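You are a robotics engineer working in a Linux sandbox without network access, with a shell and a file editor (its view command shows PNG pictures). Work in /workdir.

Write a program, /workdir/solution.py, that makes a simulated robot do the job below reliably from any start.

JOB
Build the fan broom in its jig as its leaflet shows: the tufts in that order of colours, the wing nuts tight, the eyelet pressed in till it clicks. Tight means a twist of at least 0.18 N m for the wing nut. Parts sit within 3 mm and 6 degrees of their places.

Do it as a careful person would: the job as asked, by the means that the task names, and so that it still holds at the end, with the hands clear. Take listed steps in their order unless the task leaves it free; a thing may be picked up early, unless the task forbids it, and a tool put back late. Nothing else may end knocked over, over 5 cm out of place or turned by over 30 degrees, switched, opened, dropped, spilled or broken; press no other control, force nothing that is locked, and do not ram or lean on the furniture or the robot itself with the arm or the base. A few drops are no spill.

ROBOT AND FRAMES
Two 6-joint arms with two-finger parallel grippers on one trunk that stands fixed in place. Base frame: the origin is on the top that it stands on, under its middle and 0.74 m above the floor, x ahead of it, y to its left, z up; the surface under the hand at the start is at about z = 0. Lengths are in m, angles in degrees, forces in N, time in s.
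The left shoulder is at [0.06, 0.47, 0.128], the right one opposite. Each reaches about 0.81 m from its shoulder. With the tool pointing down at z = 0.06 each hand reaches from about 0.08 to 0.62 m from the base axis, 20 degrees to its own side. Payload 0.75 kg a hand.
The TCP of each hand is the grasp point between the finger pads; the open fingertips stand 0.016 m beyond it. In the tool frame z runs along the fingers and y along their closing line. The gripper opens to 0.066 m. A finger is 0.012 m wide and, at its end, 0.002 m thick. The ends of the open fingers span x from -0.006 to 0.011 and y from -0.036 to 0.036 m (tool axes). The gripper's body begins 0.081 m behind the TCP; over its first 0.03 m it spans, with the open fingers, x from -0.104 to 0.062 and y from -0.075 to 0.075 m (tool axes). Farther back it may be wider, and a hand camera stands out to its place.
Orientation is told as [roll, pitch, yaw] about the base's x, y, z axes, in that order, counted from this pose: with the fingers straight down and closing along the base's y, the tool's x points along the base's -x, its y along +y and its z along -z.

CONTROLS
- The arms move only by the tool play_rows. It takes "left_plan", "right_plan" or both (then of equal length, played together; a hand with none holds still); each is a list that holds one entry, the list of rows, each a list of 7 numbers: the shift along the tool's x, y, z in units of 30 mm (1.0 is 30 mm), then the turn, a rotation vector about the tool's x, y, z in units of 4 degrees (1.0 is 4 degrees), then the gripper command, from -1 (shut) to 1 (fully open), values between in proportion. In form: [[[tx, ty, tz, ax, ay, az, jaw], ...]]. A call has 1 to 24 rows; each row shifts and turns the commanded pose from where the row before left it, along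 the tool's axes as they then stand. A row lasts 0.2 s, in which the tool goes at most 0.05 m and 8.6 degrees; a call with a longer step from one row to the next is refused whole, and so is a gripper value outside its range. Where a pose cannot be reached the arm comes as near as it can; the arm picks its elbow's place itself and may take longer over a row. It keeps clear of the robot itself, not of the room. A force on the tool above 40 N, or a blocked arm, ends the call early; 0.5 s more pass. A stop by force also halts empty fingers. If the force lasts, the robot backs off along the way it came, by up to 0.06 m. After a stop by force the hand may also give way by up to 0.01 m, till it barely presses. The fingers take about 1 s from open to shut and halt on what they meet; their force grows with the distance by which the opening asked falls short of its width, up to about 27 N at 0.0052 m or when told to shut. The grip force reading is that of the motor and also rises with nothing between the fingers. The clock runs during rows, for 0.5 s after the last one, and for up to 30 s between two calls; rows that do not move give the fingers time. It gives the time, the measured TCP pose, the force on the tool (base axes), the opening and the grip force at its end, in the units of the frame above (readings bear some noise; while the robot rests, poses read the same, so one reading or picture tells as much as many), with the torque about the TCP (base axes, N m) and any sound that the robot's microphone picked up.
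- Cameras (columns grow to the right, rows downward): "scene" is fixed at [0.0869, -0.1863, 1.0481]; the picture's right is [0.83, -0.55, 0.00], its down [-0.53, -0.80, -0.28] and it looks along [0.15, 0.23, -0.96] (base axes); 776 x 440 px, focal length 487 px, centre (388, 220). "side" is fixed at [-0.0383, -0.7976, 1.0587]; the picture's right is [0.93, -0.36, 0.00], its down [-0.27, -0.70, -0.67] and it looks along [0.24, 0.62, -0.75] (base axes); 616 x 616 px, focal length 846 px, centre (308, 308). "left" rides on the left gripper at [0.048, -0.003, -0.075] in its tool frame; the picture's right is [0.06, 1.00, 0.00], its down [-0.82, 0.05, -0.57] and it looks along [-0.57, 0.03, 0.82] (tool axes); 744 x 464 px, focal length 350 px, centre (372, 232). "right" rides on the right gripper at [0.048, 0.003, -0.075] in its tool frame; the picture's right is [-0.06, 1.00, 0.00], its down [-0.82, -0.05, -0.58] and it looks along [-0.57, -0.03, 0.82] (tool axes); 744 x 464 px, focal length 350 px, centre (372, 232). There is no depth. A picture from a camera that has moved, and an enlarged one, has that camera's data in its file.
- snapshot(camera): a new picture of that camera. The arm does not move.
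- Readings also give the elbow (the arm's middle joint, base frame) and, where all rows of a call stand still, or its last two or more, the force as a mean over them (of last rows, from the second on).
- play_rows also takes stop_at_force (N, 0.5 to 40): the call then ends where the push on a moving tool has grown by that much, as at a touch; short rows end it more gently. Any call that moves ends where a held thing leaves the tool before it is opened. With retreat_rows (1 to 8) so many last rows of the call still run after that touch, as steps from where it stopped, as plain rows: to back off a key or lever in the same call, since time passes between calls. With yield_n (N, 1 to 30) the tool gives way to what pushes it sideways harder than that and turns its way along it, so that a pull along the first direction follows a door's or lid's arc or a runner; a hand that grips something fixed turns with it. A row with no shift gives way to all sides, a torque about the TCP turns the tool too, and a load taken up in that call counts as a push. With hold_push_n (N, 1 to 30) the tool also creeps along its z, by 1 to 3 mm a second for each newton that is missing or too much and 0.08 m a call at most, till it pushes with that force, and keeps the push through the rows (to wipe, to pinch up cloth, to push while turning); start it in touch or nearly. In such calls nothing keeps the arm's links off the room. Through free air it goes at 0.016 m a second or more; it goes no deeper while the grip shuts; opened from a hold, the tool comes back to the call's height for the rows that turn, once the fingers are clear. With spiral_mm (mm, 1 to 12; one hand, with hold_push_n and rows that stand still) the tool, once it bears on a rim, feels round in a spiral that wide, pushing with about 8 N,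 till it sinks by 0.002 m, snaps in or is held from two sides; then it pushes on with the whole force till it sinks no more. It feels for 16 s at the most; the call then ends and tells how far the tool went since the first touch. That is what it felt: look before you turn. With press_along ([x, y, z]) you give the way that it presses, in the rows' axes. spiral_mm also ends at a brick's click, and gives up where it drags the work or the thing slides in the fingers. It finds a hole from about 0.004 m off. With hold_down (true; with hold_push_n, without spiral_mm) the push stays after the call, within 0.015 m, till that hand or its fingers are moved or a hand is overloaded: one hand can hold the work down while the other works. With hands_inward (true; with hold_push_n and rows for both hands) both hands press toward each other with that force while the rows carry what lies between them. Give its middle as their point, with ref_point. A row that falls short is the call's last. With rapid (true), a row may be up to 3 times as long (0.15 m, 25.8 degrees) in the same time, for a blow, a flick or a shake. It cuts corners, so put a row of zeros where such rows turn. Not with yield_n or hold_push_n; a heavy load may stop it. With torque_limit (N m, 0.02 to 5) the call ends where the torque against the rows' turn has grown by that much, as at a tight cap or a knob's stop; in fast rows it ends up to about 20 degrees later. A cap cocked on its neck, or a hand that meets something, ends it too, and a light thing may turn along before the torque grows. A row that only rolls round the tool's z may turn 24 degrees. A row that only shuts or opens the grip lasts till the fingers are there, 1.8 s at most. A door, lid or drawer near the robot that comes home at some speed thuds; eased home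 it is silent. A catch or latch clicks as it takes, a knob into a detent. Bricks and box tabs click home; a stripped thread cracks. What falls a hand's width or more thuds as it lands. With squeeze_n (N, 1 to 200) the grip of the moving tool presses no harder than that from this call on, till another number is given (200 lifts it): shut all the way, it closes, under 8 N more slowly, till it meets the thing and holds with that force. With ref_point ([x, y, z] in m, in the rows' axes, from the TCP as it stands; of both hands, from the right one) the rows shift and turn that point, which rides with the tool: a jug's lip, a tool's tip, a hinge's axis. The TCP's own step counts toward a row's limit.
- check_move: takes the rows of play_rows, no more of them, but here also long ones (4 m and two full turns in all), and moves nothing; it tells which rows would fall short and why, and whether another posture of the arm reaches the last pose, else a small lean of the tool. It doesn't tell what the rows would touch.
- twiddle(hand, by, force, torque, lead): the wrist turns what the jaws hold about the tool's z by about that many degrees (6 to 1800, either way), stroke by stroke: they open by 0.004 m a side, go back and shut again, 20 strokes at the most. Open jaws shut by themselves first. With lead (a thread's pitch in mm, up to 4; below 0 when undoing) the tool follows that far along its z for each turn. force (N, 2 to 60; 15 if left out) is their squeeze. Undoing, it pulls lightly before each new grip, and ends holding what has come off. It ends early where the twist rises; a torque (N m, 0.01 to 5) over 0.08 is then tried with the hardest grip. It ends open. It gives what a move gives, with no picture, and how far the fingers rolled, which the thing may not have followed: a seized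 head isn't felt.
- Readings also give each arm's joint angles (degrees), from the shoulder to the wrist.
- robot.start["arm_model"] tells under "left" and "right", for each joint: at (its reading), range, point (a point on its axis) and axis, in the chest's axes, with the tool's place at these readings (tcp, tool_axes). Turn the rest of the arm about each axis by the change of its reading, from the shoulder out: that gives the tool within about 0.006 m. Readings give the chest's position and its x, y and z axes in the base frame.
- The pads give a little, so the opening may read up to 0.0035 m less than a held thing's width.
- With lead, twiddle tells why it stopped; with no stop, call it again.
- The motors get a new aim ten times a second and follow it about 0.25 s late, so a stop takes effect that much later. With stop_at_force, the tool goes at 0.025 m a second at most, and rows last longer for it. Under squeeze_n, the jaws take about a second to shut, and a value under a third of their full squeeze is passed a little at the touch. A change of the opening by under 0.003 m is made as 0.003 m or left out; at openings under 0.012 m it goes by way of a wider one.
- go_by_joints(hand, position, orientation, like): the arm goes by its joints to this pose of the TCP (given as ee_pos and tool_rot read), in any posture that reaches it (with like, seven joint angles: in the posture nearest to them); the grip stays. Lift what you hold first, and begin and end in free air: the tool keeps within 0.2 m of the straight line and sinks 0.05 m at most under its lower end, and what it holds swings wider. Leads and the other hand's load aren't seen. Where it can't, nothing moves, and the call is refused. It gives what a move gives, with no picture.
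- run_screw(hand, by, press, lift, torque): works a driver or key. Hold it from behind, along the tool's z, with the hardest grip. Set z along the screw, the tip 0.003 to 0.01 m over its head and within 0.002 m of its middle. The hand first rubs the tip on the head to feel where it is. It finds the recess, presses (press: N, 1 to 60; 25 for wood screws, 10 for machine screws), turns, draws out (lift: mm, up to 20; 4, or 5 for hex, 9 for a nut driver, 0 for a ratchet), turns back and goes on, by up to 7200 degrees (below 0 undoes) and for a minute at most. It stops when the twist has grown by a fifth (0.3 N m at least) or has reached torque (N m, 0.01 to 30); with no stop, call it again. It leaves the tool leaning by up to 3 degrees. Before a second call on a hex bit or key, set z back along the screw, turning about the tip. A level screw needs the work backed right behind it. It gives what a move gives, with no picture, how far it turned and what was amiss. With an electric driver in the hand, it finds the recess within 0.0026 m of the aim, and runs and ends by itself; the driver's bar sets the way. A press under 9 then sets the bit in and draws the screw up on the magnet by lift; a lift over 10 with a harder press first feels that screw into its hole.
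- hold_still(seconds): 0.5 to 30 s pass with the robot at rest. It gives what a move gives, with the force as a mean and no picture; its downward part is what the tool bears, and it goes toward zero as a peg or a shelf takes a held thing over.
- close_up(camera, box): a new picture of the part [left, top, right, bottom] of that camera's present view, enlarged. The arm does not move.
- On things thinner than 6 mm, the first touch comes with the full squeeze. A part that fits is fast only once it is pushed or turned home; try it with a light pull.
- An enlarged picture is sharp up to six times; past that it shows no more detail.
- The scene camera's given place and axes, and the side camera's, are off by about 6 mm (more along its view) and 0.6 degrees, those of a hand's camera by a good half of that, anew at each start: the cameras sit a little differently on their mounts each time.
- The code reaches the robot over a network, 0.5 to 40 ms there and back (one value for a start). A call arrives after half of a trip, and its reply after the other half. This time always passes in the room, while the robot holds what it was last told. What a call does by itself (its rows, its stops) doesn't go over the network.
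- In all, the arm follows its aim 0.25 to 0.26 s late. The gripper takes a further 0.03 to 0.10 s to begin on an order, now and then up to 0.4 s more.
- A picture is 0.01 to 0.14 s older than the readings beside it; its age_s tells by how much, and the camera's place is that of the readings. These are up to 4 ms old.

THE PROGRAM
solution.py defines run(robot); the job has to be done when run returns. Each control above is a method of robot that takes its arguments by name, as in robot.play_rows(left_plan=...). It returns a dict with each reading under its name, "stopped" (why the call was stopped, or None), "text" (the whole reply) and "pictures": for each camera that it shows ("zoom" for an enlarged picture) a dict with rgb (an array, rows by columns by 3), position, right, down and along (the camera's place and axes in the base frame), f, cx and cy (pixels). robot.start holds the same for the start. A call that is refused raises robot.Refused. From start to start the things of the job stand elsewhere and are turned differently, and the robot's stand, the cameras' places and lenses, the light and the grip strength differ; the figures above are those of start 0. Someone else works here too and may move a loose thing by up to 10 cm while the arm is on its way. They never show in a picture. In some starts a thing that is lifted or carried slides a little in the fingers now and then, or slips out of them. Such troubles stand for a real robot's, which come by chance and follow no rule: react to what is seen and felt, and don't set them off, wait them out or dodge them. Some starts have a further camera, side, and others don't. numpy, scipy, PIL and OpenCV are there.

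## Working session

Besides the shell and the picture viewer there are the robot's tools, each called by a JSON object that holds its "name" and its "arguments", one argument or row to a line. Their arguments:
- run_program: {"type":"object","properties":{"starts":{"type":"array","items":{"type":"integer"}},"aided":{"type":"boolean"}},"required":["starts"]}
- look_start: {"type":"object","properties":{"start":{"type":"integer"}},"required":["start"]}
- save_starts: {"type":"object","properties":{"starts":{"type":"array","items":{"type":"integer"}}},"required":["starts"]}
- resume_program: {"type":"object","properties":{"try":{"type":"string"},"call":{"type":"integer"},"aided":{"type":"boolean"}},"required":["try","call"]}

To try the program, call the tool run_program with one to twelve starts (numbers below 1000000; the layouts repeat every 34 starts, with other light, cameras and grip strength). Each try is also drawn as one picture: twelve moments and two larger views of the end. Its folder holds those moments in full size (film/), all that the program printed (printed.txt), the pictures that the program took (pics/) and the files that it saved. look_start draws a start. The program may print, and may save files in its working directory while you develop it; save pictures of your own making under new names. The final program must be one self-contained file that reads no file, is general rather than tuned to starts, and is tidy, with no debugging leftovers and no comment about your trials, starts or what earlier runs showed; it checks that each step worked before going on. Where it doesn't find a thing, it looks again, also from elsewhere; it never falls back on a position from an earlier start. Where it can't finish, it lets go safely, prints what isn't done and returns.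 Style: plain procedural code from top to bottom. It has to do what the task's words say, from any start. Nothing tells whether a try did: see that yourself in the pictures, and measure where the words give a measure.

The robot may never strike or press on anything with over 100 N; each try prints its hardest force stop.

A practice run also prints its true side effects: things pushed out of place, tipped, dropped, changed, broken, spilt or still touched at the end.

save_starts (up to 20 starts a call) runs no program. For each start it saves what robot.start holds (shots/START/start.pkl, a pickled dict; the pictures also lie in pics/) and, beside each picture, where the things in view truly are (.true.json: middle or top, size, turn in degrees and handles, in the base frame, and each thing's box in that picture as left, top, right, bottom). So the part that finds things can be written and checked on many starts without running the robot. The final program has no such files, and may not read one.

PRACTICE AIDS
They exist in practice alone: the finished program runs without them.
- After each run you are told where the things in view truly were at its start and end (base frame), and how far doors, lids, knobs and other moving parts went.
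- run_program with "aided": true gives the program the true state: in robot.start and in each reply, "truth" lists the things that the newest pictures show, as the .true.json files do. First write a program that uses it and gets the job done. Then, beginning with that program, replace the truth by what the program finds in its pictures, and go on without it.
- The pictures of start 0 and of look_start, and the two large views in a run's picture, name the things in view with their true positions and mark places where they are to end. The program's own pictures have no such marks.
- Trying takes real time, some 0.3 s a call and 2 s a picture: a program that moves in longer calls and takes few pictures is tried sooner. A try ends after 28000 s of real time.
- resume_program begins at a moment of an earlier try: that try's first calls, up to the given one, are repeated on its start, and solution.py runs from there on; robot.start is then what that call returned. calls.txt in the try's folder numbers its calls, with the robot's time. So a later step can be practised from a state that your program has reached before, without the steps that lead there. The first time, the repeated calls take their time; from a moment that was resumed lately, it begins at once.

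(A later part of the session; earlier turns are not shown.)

```bash
cd /workdir; ls; wc -l src/*.py
```

```text
ck
dev
exp
pics
runs
shots
solution.py
src
start0
viz
   83 src/a_base.py
  116 src/b_models.py
  204 src/c_vision.py
  281 src/d_arm.py
  200 src/e_calib.py
  287 src/f_search.py
  140 src/g_plan.py
  306 src/h_handle.py
  177 src/i_finish.py
 1794 total
```

```bash
cd /workdir; cat src/a_base.py src/d_arm.py
```

```text
"""Builds the fan broom in its jig. Lengths are in mm, angles in degrees, poses are 4 x 4 matrices."""
import itertools

import cv2
import numpy as np
from numpy.linalg import inv, norm
from scipy.optimize import least_squares
from scipy.spatial import ConvexHull
from scipy.spatial.transform import Rotation

HANDS = ('left', 'right')
ARM = {hand: {} for hand in HANDS}
CAMERA = {}
ROOM = {}
PARTS = []


class Trouble(Exception):
    """A step that did not work."""


# ---------------------------------------------------------------- geometry

def shift(x=0., y=0., z=0.):
    pose = np.eye(4)
    pose[:3, 3] = x, y, z
    return pose


def turn(axis, angle):
    i, j = {'x': (1, 2), 'y': (2, 0), 'z': (0, 1)}[axis]
    pose = np.eye(4)
    pose[i, i] = pose[j, j] = np.cos(np.radians(angle))
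    pose[j, i] = np.sin(np.radians(angle))
    pose[i, j] = -pose[j, i]
    return pose


def twist(vector):
    """The pose for three shifts and a rotation vector."""
    pose = shift(*vector[:3])
    pose[:3, :3] = cv2.Rodrigues(np.radians(np.array(vector[3:], float)))[0]
    return pose


def untwist(pose):
    return np.r_[pose[:3, 3], Rotation.from_matrix(pose[:3, :3]).as_rotvec(degrees=True)]


def apply(pose, points):
    return np.asarray(points, float) @ pose[:3, :3].T + pose[:3, 3]


def flat(x, y, yaw, z=0.):
    return shift(x, y, z) @ turn('z', yaw)


def heading(pose):
    return np.degrees(np.arctan2(pose[1, 0], pose[0, 0]))


def lean(pose):
    return np.degrees(np.arccos(min(1., abs(pose[2, 2]))))


def wrap(angle, period=360.):
    return (angle + period / 2) % period - period / 2


def apart(first, second):
    return norm(first[:2, 3] - second[:2, 3])


def polar(radius, angle):
    """A point of the fan; the angle counts from its middle line."""
    return radius * np.sin(np.radians(angle)), radius * np.cos(np.radians(angle))


def pointing(yaw, pitch=0., roll=0.):
    """The tool pointing down; a positive pitch leans it away from its camera."""
    return turn('z', yaw) @ turn('y', pitch) @ turn('x', roll) @ turn('y', 180)


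# ---------------------------------------------------------------- the arms

SIGN = {'left': -1, 'right': 1}
JOINT_LOW = np.array([-170, -95, 30, -150, 12, -172])
JOINT_HIGH = np.array([170, 66, 160, 150, 121, 172])
SAG = np.array([0, -1., -.55, 0, 0, 0])
FRICTION = np.array([.12, .7, .35, .15, .2, .25])
FINE = np.array([.025, .03, .08, .1, .1, .3])
FULL_OPEN = 66.
TIP = np.array([3.7, 0, 15.2])
BODY = np.array([(0, y, -100, 22) for y in (-55, -28, 0, 28, 55)] + [(0, 0, z, 35) for z in (-130, -165, -200)]
                + [(50, 0, -78, 14), (30, 0, -88, 12), (-80, 0, -108, 27), (-50, 0, -120, 18)])
FINGER_TIP = block(-1.26, 8.75, -.1, 1.58, 15.22, 15.22)[:4]
FINGER_NECK = block(-14, 15.7, 3.46, 17.34, -20, -20)[:4]
FINGER_ROOT = block(-23, 20, 5, 33, -62, -27)
FINGER = np.vstack([FINGER_TIP + (FINGER_NECK - FINGER_TIP) * share for share in (0, .12, .25, .45, .7, 1)] + [FINGER_ROOT])
FINGER = np.vstack([FINGER, (FINGER[::2] + FINGER[1::2]) / 2])


def shoulder(hand):
    return np.array([60., -470. * SIGN[hand], 128.])


def links(hand, q):
    """Poses of the elbow, the wrist and the tool at these joint angles."""
    s = SIGN[hand]
    elbow = shift(*shoulder(hand)) @ turn('z', s * q[0]) @ turn('y', q[1]) @ shift(60, 0, 300)
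    wrist = elbow @ turn('y', q[2]) @ shift(z=300)
    return elbow, wrist, wrist @ turn('z', s * q[3]) @ turn('y', q[4]) @ turn('z', s * q[5]) @ shift(z=199.7)


def forward(hand, q):
    return links(hand, q)[2]


def inverse(hand, pose):
    s, wrist = SIGN[hand], apply(pose, [0, 0, -199.7]) - shoulder(hand)
    reach, upper = norm(wrist), np.hypot(60, 300)
    bearing, drop = np.degrees([np.arctan2(wrist[1], wrist[0]), np.arccos(wrist[2] / reach)])
    at_shoulder, at_wrist = (np.degrees(np.arccos(np.clip((a * a + reach * reach - b * b) / (2 * a * reach), -1, 1)))
                             for a, b in ((upper, 300), (300, upper)))
    q1 = drop - at_shoulder - np.degrees(np.arctan2(60, 300))
    rest = (turn('z', bearing) @ turn('y', drop + at_wrist)).T @ pose
    return np.array([s * bearing, q1, drop + at_wrist - q1, s * np.degrees(np.arctan2(rest[1, 2], rest[0, 2])),
                     np.degrees(np.arccos(np.clip(rest[2, 2], -1, 1))), s * np.degrees(np.arctan2(rest[2, 1], -rest[2, 0]))])


def tool(hand):
    """Where the tool truly is."""
    return forward(hand, ARM[hand]['q'] + ARM[hand]['offsets'])


def joints_for(hand, pose):
    """The joint readings at which the tool truly has this pose, or None if it is out of reach."""
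    true = inverse(hand, pose)
    q = true - ARM[hand]['offsets']
    return q if min(true[2], q[2]) > JOINT_LOW[2] and (q > JOINT_LOW).all() and (q < JOINT_HIGH).all() else None


def read_pose(reply, hand):
    pose = shift(*np.array(reply[hand + '_ee_pos']) * 1000)
    pose[:3, :3] = Rotation.from_euler('xyz', reply[hand + '_tool_rot'], degrees=True).as_matrix()
    return pose @ turn('y', 180)


def call(control, **arguments):
    """One call of the robot; its readings are noted."""
    robot = ROOM['robot']
    try:
        reply = getattr(robot, control)(**arguments)
    except robot.Refused as refusal:
        raise Trouble(f'{control} was refused: {refusal}')
    ROOM['heard'] += ''.join(line for line in reply.get('text', '').splitlines() if line.startswith('heard'))
    for hand in HANDS:
        if hand + '_ee_pos' in reply:
            ARM[hand].update(q=inverse(hand, read_pose(reply, hand)), width=reply[hand + '_gripper_width'] * 1000,
                             joints=reply[hand + '_joint angles'])
    return reply


def play(hand, poses, pace=45., **options):
    """Send the arm through these commanded poses; gives the last reply."""
    arm, rows = ARM[hand], []
    for pose in poses:
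        step = untwist(inv(arm['sent']) @ pose)
        count = int(max(1, np.ceil(norm(step[:3]) / pace), np.ceil(norm(step[3:]) / 8.4)))
        for k in range(count):
            along = apply(twist([0, 0, 0, *(-step[3:] * k / count)]), step[:3])
            rows.append([*map(float, along / count / 30), *map(float, step[3:] / count / 4), arm['jaw'] / 33 - 1])
        arm['sent'] = pose
    for first in range(0, len(rows), 24):
        reply = call('play_rows', **{hand + '_plan': [rows[first:first + 24]]}, **options)
        if reply['stopped']:
            resync(hand)
            break
    return reply


def resync(hand):
    """Tell the arm its commanded pose outright, so that rows count from a known one."""
    pose = forward(hand, ARM[hand]['q'] + SAG)
    angles = Rotation.from_matrix((pose @ turn('y', 180))[:3, :3]).as_euler('xyz', degrees=True)
    call('go_by_joints', hand=hand, position=(pose[:3, 3] / 1000).tolist(), orientation=angles.tolist(),
         like=list(ARM[hand]['joints']))
    ARM[hand]['sent'] = pose


def glide(hand, path, pace=45., urge=1., **options):
    """Run through joint angles, leading each joint by its sag and its friction."""
    poses, last = [], ARM[hand]['q']
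    for q in path:
        poses.append(forward(hand, q + SAG + urge * FRICTION * np.clip((q - last) / FINE, -1, 1)))
        last = q
    return play(hand, poses, pace, **options)


def between(hand, start, end, pace=45.):
    """Joint angles from start to end, about a row apart."""
    poses = [forward(hand, start + (end - start) * share) for share in np.linspace(0, 1, 7)]
    steps = np.array([untwist(inv(a) @ b) for a, b in zip(poses, poses[1:])])
    count = int(6 * max(norm(steps[:, :3], axis=1).max() / pace, norm(steps[:, 3:], axis=1).max() / 8.4) * 1.1) + 1
    return [start + (end - start) * (k + 1) / count for k in range(count)]


def straight(hand, start, goal, pace):
    """Joint angles along the straight way between two true poses, or None if some are out of reach."""
    step = untwist(inv(start) @ goal)
    count = int(max(norm(step[:3]) / pace, norm(step[3:]) / 7)) + 1
    path = [joints_for(hand, start @ twist(step * (k + 1) / count)) for k in range(count)]
    return None if any(q is None for q in path) else path


def slide(hand, goal, pace=20., **options):
    path = straight(hand, tool(hand), goal, pace)
    if path is None:
        raise Trouble('a pose is out of reach')
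    return glide(hand, path, **options)


def settle(hand, goal, tolerance, tries=8):
    """Nudge the joints till the fingertips are at the goal."""
    aim, urge = joints_for(hand, goal), np.ones(6)
    for _ in range(tries if aim is not None else 0):
        miss = apply(tool(hand), TIP) - apply(goal, TIP)
        if norm(miss[:2]) < tolerance and abs(miss[2]) < tolerance + .3:
            return True
        before = ARM[hand]['q']
        glide(hand, [aim], urge=urge)
        stuck = np.abs(ARM[hand]['q'] - before) < .3 * np.abs(aim - before) - FINE / 2
        urge = np.where(stuck, np.minimum(urge + .3, 2.2), 1)
    return False


def go(hand, goal, pace, tolerance):
    slide(hand, goal, pace)
    settle(hand, goal, tolerance)


def jaws(hand, width, **options):
    ARM[hand]['jaw'] = float(width)
    return play(hand, [ARM[hand]['sent']], **options)


def roll(hand, angle, step=24., **options):
    """Turn the wrist alone, clockwise as seen from above; gives the reason of a stop, or None."""
    arm, count = ARM[hand], int(np.ceil(abs(angle) / step))
    for first in range(0, count, 24):
        rows = [[0., 0., 0., 0., 0., float(angle) / count / 4, arm['jaw'] / 33 - 1]] * min(24, count - first)
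        stopped = call('play_rows', **{hand + '_plan': [rows]}, **options)['stopped']
        if stopped:
            resync(hand)
            return stopped
    arm['sent'] = arm['sent'] @ turn('z', angle)
    return None


def faces(corners):
    return np.unique(ConvexHull(corners).equations.round(4), axis=0)


def distance(solids, points):
    """About how far each point is from the nearest of some convex solids, given by their faces."""
    planes, firsts = np.vstack(solids), np.cumsum([0] + [len(solid) for solid in solids[:-1]])
    return np.maximum.reduceat(points @ planes[:, :3].T + planes[:, 3], firsts, axis=1).min(1)


def finger_points(width):
    side = np.c_[FINGER + (0, width / 2, 0), np.zeros(len(FINGER))]
    return np.vstack([side, side * (1, -1, 1, 1)])


def clearance(hand, q, solids, points):
    """The least room between the solids and the arm with these (x, y, z, radius) points on its tool."""
    elbow, wrist, pose = links(hand, q + ARM[hand]['offsets'])
    forearm = np.linspace(elbow[:3, 3], wrist[:3, 3], 6)
    spine = np.vstack([forearm, apply(elbow, [(-60, 0, 0)])])
    return (distance(solids, np.vstack([apply(pose, points[:, :3]), spine])) - np.r_[points[:, 3], [30] * 6, 45]).min()


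def bulk(hand):
    """The gripper and what it holds, as points on the tool."""
    return np.vstack([BODY, finger_points(max(ARM[hand]['jaw'], ARM[hand]['width'])), ARM[hand]['load']])


def raised(hand, pose):
    """Joint angles straight up from the pose, and inward where the reach ends, till all is above the work."""
    points, path = bulk(hand), []
    inward = np.r_[shoulder(hand)[:2] - pose[:2, 3], 0] / norm(shoulder(hand)[:2] - pose[:2, 3])
    while (distance(ROOM['low'], apply(pose, points[:, :3])) - points[:, 3]).min() < 22 and len(path) < 12:
        for way in (0, 6, 12, 20):
            higher = shift(*(inward * way + (0, 0, 15))) @ pose
            if joints_for(hand, higher) is not None:
                path.append(joints_for(hand, higher))
                break
        else:
            break
        pose = higher
    return path


def tucked(hand, q):
    """The arm drawn in at the same bearing and wrist roll."""
    return np.array([q[0], -18., 104., 0., 94., q[5]])


def travel(hand, goal, pace=45.):
    """Go up, over and down to a true pose, by the first route that keeps clear of the room."""
    start, end = ARM[hand]['q'], joints_for(hand, goal)
    if end is None:
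        raise Trouble('a pose is out of reach')
    up, down = [start] + raised(hand, tool(hand)), raised(hand, goal)[::-1] + [end]
    other = HANDS[hand == 'left']
    solids = ROOM['tall'] + ROOM['low'] + [faces(arm_hull(other))]
    routes = []
    for via in ([], [tucked(hand, up[-1])], [tucked(hand, down[0])], [tucked(hand, up[-1]), tucked(hand, down[0])]):
        stops = [up[-1]] + via + [down[0]]
        route = [q for a, b in zip(stops, stops[1:]) for q in between(hand, a, b, pace)]
        room = [clearance(hand, q, solids, bulk(hand)) for q in [up[-1]] + route]
        routes.append((min(room) - min(room[0], room[-1], 18), route))
        if routes[-1][0] > -3:
            break
    reply = glide(hand, up[1:] + max(routes, key=lambda r: r[0])[1] + down[1:])
    if reply['stopped']:
        raise Trouble(f'the {hand} arm was stopped: {reply["stopped"]}')
    if min(q[2] for q in up + down) < 48:
        resync(hand)


def arm_hull(hand):
    elbow, wrist, pose = links(hand, ARM[hand]['q'])
    spine = np.vstack([shoulder(hand), elbow[:3, 3], wrist[:3, 3], apply(pose, bulk(hand)[:, :3])])
    return (spine[:, None] + 30 * np.vstack([np.eye(3), -np.eye(3)])).reshape(-1, 3)


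def park(hand):
    """Draw the arm in at its own side of the table."""
    rest = tucked(hand, np.array([0., 0, 0, 0, 0, 0]))
    if np.abs(ARM[hand]['q'] - rest).max() > 8:
        travel(hand, forward(hand, rest + ARM[hand]['offsets']))


def lay_out_room():
    """The fixed things as convex solids: the tall ones, and what lies low on the table."""
    jig, leaflet = ROOM['jig'], ROOM['jig'] @ ROOM['leaflet']
    mast = [lathed([(50, 0), (50, 45)]), lathed([(34, 0), (34, 95)]),
            np.vstack([lathed([(20, 90)]), lathed([(30, 700)], (-100, 0))])]
    bases = [lathed([(r, 0), (r, z)], shoulder(hand)[:2], 8) for hand in HANDS for r, z in ((108, 15), (70, 150))]
    stand = [(x, y, z) for y in (-212, 212) for x, z in ((-2, 0), (-2, 8), (150, 270), (195, 0))]
    walls = [apply(jig, block(-900, 900, 718, 1000, -10, 900)), apply(leaflet, block(200, 400, -1000, 1000, -10, 900))]
    other_work = apply(jig, block(-170, 250, -900, -560, 0, 110))
    ROOM['tall'] = [faces(solid) for solid in mast + bases + walls + [apply(leaflet, stand), other_work]]
    ROOM['fittings'] = [faces(apply(jig, corners)) for corners, _ in jig_solids()]
    ROOM['low'] = [faces(block(-900, 1500, -1500, 1500, -100, 25)), faces(apply(jig, prism(PLATE, 0, 42))),
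                   faces(apply(jig, block(-108, 108, 45, 130, 0, 66)))]


def take_turn(hand):
    """Only one arm is out over the table at a time."""
    park(HANDS[hand == 'left'])
```

```bash
cd /workdir; cat src/h_handle.py
```

```text
# ---------------------------------------------------------------- picking up and putting down

# How high over its seat a part begins to go in, and how high it is let go.
SEATING = {'tuft': (13., .5), 'clamp': (21.3, 1.5), 'washer': (12.3, 5.5), 'nut': (4., -1.), 'eyelet': (10.5, 0.)}
# How far the plate and the clamp can move against the stock.
PLAY = np.array([1.5, 2, 1, 1.2, 1, .6])
# Where to aim, try by try, outward and sideways from the shoulder. A soft arm that presses down slides outward.
AIMS = ((-.5, 0), (-1.4, 0), (-.5, 1), (-.5, -1), (.6, 0), (-2.2, 0), (-1.4, 1.3), (-1.4, -1.3))


def name(part):
    return {BLUE: 'blue ', YELLOW: 'yellow ', RED: 'red ', GREEN: 'green ', None: ''}[part['colour']] + part['kind']


def offset(part, pose, other):
    """How far the part's middle lies off between two of its poses, and how far it is turned."""
    return norm(middle_of(part, pose) - middle_of(part, other)), norm(untwist(inv(pose) @ other)[3:])


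def close_look(hand, part, pose, margin):
    return take_close(hand, apply(pose, part['model']['points']), margin)


def forget(part, reason):
    """Note that the part is not where it was thought to be."""
    part.update(last=middle_of(part), pose=None, done=False)
    raise Trouble(f'the {name(part)} {reason}')


def find_again(hand, part):
    """Look for the part about where it should lie."""
    pic, middle = close_look(hand, part, part['pose'], 22), middle_of(part)
    if part['kind'] in METAL:
        score, _, pose = recognise(pic, middle, 16, [part])
        pose = pose if score > .9 else None
    else:
        pose = fit_coloured(pic, part, part['pose'])
    if pose is None:
        ROOM['mistakes'].append((part['kind'], middle))
        forget(part, 'was not where it had been seen')
    part['pose'] = min(alike(part, levelled(part, pose)), key=lambda same: offset(part, same, part['pose'])[1])


def pick(hand, part, hold):
    """Take hold of the part and lift it; tells whether it lay as planned."""
    arm, planned = ARM[hand], part['pose']
    take_turn(hand)
    arm['jaw'] = FULL_OPEN
    travel(hand, planned @ hold['pose'] @ shift(z=-45))
    find_again(hand, part)
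    moved = max(offset(part, planned, part['pose']))
    before, now = (effort(hand, pose @ hold['pose'], hold['opening'], obstacles(part)) for pose in (planned, part['pose']))
    if moved > 14 or (moved > 2 and now > before + 3):
        return False
    arm['jaw'] = min(FULL_OPEN, hold['opening'] + 14)
    go(hand, part['pose'] @ hold['pose'] @ shift(z=-20), 20, 1.5)
    pose, share = fit_part(close_look(hand, part, part['pose'], 8), part, part['pose'], 2)
    if share < .4:
        forget(part, 'was gone when the hand came down')
    jaws(hand, hold['opening'])
    goal = shift(z=-1.5 * (hold['depth'] < 1.5)) @ pose @ hold['pose']
    slide(hand, goal @ shift(z=-3), 5)
    settle(hand, goal, .8, 4)
    jaws(hand, 0)
    if not hold['width'] - 5 < arm['width'] < hold['width'] + 3:
        back_off(hand, hold['opening'])
        raise Trouble(f'the fingers missed the {name(part)}')
    held = inv(tool(hand)) @ pose
    arm.update(part=part, hold=hold)
    note_held(hand, shift(y=-apply(held @ hold['pose'], TIP)[1]) @ held)
    slide(hand, shift(z=20) @ tool(hand), 7)
    look_in_hand(hand)
    return True


def note_held(hand, held):
    corners = apply(held, np.vstack(ARM[hand]['part']['pieces'])[::2])
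    ARM[hand].update(held=held, load=np.c_[corners, np.zeros(len(corners))])


def is_holding(hand):
    return ARM[hand]['part'] is not None and ARM[hand]['width'] > ARM[hand]['hold']['width'] - 6


def look_in_hand(hand):
    """See how the part sits in the fingers; it may have slid."""
    arm, part = ARM[hand], ARM[hand]['part']
    if not is_holding(hand):
        raise Trouble(f'the {name(part)} slipped out of the fingers')
    pic = close_look(hand, part, tool(hand) @ arm['held'], 10)
    note_held(hand, inv(pic['tool']) @ track(pic, part, pic['tool'] @ arm['held'], pic['tool'] @ shift(TIP[0], 0, TIP[2] - arm['hold']['depth'])))


def track(pic, part, known, pinch):
    """The pose of a held part, which can only have slid and turned about the pinch; the known one if the picture is unclear."""
    reaches = np.array((3, 1.5, .7, 0) if part['kind'] in METAL else (9, 6, 3, 0)) * pic['f'] / 100
    expected, best = max(len(outline(part['model'], pic, known)[0]), 25), (.3, known)
    for x, z, angle in itertools.product((0, -5, 5), (0, 4), (0, -15, 15, -35, 35)):
        guess = pinch @ shift(x, 0, z) @ turn('y', angle) @ inv(pinch) @ known
        pose, share, count = fit_model(part['model'], pic, guess, (3, .5, 1.5, 1.5, 6, 2), reaches, pinch)[:3]
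        best = max(best, (min(share, count / expected) - .12 * bool(x or z or angle), pose), key=lambda fit: fit[0])
        if best[0] > .62:
            break
    return best[1]


def back_off(hand, opening):
    """Let go and draw the hand back."""
    jaws(hand, opening)
    ARM[hand].update(load=np.zeros((0, 4)), part=None)
    pose = tool(hand)
    path = straight(hand, pose, pose @ shift(z=-45), 10) or raised(hand, pose)
    if path:
        glide(hand, path)
    jaws(hand, FULL_OPEN)


def put_down(hand, release):
    """Set the held part down on the table in this pose."""
    arm, part = ARM[hand], ARM[hand]['part']
    travel(hand, shift(z=15) @ release @ inv(arm['held']))
    look_in_hand(hand)
    goal = shift(z=-.5) @ release @ inv(arm['held'])
    slide(hand, shift(z=4) @ goal, 4)
    slide(hand, goal, 2)
    part['pose'] = tool(hand) @ arm['held']
    back_off(hand, arm['hold']['opening'])
    find_again(hand, part)


def put_aside(hand):
    """Put what the hand holds down at the handiest free place."""
    arm, part = ARM[hand], ARM[hand]['part']
    solids = obstacles(part)
    poses = [release for rest in resting_places(part, [hand], tool(hand)[:3, 3], solids + seated_hulls(PARTS))
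             for release in releases(part, rest)]
    for held in (arm['held'], inv(arm['hold']['pose'])):
        release = easiest([(0, hand, dict(arm['hold'], pose=inv(held)))], poses, solids)[3]
        if release is not None:
            travel(hand, shift(z=15) @ release @ inv(held))
            slide(hand, release @ inv(held), 3)
            break
    part['pose'] = tool(hand) @ arm['held']
    back_off(hand, arm['hold']['opening'])


def recover():
    """After a trouble, put down what a hand still holds, or note where it fell."""
    for hand in HANDS:
        arm, part = ARM[hand], ARM[hand]['part']
        if part is not None:
            jaws(hand, 0)
            if is_holding(hand):
                put_aside(hand)
            else:
                part.update(last=middle_of(part, tool(hand) @ arm['held']), pose=None)
                arm.update(load=np.zeros((0, 4)), part=None)


# ---------------------------------------------------------------- fitting the parts into the jig

def look_at_seat(hand, seat, guess, play=1.):
    """The stock's pose as the hand's camera has it, about this seat; it may have moved by so much in its jig."""
    pic, part = take(hand), ARM[hand]['part']
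    for piece in part['pieces'] if part else ():
        hide(pic, pic['tool'] @ ARM[hand]['held'], piece, 5)
    doubt = np.r_[3, 3, 2, .5, .5, .5, play * PLAY / 2]
    pose, share, _, _, found = fit_model(ROOM['model'], pic, guess, doubt, (14, 8, 4, 3), guess @ shift(*seat[:3, 3]), play=ROOM['play'])
    if share < .4:
        return guess
    ROOM['play'] = np.clip(found, -PLAY, PLAY)
    return pose


def find_mark(hand, jig):
    """How far the stud or the hole that the held part is meant for lies off its place."""
    part = ARM[hand]['part']
    if part['kind'] == 'eyelet':
        top, model = HANDLE_TOP, make_model([(prism(circle(6.5, corners=32), HANDLE_TOP - .02, HANDLE_TOP), HOLE)], .5, BROWN)
    else:
        top, model = STUD_TOP, make_model([(stud_solid(STUD_TOP - 8, corners=24), STEEL)], .5, DULL)
    place = jig @ shift(*(STUDS[1] if part['kind'] == 'clamp' else part['seat'][:2, 3]))
    pic = take_close(hand, apply(place, model['points']), 8)
    score, pose = next(match_outline(pic, model, [place], apply(place, (0, 0, top)), 3.5, 12, .15), (0, None))
    return shift(*(inv(place) @ pose)[:2, 3]) if score > .45 else np.eye(4)


def look_past(hand, seat):
    """Hold the part beside and over its seat, so that the camera sees that; gives the stock's pose and the seat in it."""
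    arm, part = ARM[hand], ARM[hand]['part']
    above = ROOM['jig'] @ shift(0, 30 * (part['kind'] == 'clamp'), SEATING[part['kind']][0]) @ seat @ inv(arm['held'])
    back = -np.r_[above[:2, 0], 0] * (part['kind'] != 'tuft')
    poses = [shift(*(back * way + (0, 0, height))) @ above for way, height in ((24, 17), (14, 24), (0, 36), (0, 17))]
    travel(hand, next((pose for pose in poses if joints_for(hand, pose) is not None), poses[0]))
    look_in_hand(hand)
    jig = look_at_seat(hand, seat, ROOM['jig'])
    return jig, seat if part['kind'] == 'tuft' else find_mark(hand, jig) @ seat


def held_off(hand, pose):
    """How far the held part's middle is from where it would be in this pose."""
    part = ARM[hand]['part']
    return middle_of(part, tool(hand) @ ARM[hand]['held']) - middle_of(part, pose)


def line_up(hand, seat, jig, entry):
    """Bring the held part down over a seat in steps, by sight.

    Gives the stock's pose as last seen, and the shift that makes up for the arm's straying on its way down.
    """
    arm, trim = ARM[hand], np.eye(4)
    slide(hand, shift(z=entry + 17) @ jig @ seat @ inv(arm['held']), 8)
    for height in (11, 5):
        goal = shift(z=entry + height) @ jig @ seat
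        slide(hand, trim @ goal @ inv(arm['held']), 2.5)
        trim = shift(*np.clip(-.65 * held_off(hand, goal)[:2], -1.5, 1.5)) @ trim
        look_in_hand(hand)
        jig = look_at_seat(hand, seat, jig, .1)
    return jig, trim


def lower(hand, goal, trim):
    """Lower the held part to a pose, and against the way it slides off if it sticks; tells whether it went that far."""
    arm = ARM[hand]
    slide(hand, trim @ goal @ inv(arm['held']), 2.5)
    for _ in range(2):
        off = held_off(hand, goal)
        if off[2] > 1.3:
            trim = shift(*np.clip(-off[:2], -1.5, 1.5)) @ trim
            slide(hand, trim @ goal @ inv(arm['held']))
    look_in_hand(hand)
    return held_off(hand, goal)[2] < 2.3 and lean(tool(hand) @ arm['held']) < 12


def try_seat(hand, seat, aim):
    """One try at getting the held part into its seat; gives the stock's pose and the seat in it, or None."""
    part = ARM[hand]['part']
    entry, release = SEATING[part['kind']]
    jig, seat = look_past(hand, seat)
    short = seat @ shift(y=4) if part['kind'] == 'tuft' else seat
    aimed = shift(*apply(turn('z', bearing(hand, tool(hand)[:3, 3])), (*aim, 0)))
    jig, trim = line_up(hand, inv(jig) @ aimed @ jig @ short, jig, entry)
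    if not (lower(hand, aimed @ shift(z=entry - 5) @ jig @ short, trim)
            and (release > entry - 6 or lower(hand, shift(z=release) @ jig @ short, trim))):
        slide(hand, shift(z=entry + 12 - held_off(hand, jig @ short)[2]) @ tool(hand), 4)
        return None
    if part['kind'] == 'tuft':
        slide(hand, trim @ shift(z=release) @ jig @ seat @ shift(y=-3) @ inv(ARM[hand]['held']), 2)
    return jig, seat


def insert(hand, planned):
    """Bring the held part to its seat, in about the planned pose, and let go there; tells whether it sits."""
    arm, part = ARM[hand], ARM[hand]['part']
    seat = shift(z=-SEATING[part['kind']][1]) @ inv(ROOM['jig']) @ planned
    jig, seat = next(filter(None, (try_seat(hand, seat, aim) for aim in AIMS)), (None, None))
    if jig is None:
        raise Trouble(f'the {name(part)} would not go in')
    part['pose'] = jig @ seat
    back_off(hand, min(arm['hold']['opening'], arm['hold']['width'] + 11))
    return check_seat(hand, part, seat, jig)


def check_seat(hand, part, seat, jig):
    """See whether the part sits in its seat, and if so make it a part of the jig."""
    jig = look_at_seat(hand, seat, jig)
    if part['kind'] in METAL:
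        pose, share = fit_part(close_look(hand, part, jig @ seat, 6), part, jig @ seat, 1.5, 2)
        pose = pose if share > .35 else None
    else:
        pose = fit_coloured(close_look(hand, part, jig @ seat, 15), part, jig @ seat, height=.7)
    if pose is None:
        forget(part, 'was not seen in its seat')
    off, turned = offset(part, pose, jig @ seat)
    part['pose'] = ROOM['jig'] @ inv(jig) @ pose
    part['done'] = off < 2.8 and lean(pose) < 6 if part['kind'] in METAL else off < 2.2 and turned < 4
    rebuild_jig()
    return part['done']


def rebuild_jig():
    """The jig's model with the parts that sit in it."""
    solids = jig_solids()
    for part in (part for part in PARTS if part['done']):
        if part['kind'] == 'clamp':
            solids += [(apply(part['seat'], corners), material) for corners, material in part['solids']]
        else:
            solids += [(apply(inv(ROOM['jig']) @ part['pose'], piece), UNSURE) for piece in part['pieces']]
    ROOM['model'] = make_model(solids, 3)


def bring(part, aside=False):
    """One move of a part, to its seat or to a better place on the table; tells whether that was all that is needed."""
    if part['pose'] is None and not search([part], part['last']):
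        raise Trouble(f'the {name(part)} was not found')
    release = shift(z=SEATING[part['kind']][1]) @ ROOM['jig'] @ part['seat']
    seats = [release @ turn('z', angle) for angle in range(0, 360, 15 if part['kind'] in METAL else 360)]
    hand, hold, part['pose'], goal, seating = plan(part, seats, aside)
    if not pick(hand, part, hold):
        return False
    if seating:
        return insert(hand, goal)
    put_down(hand, goal)
    return aside
```

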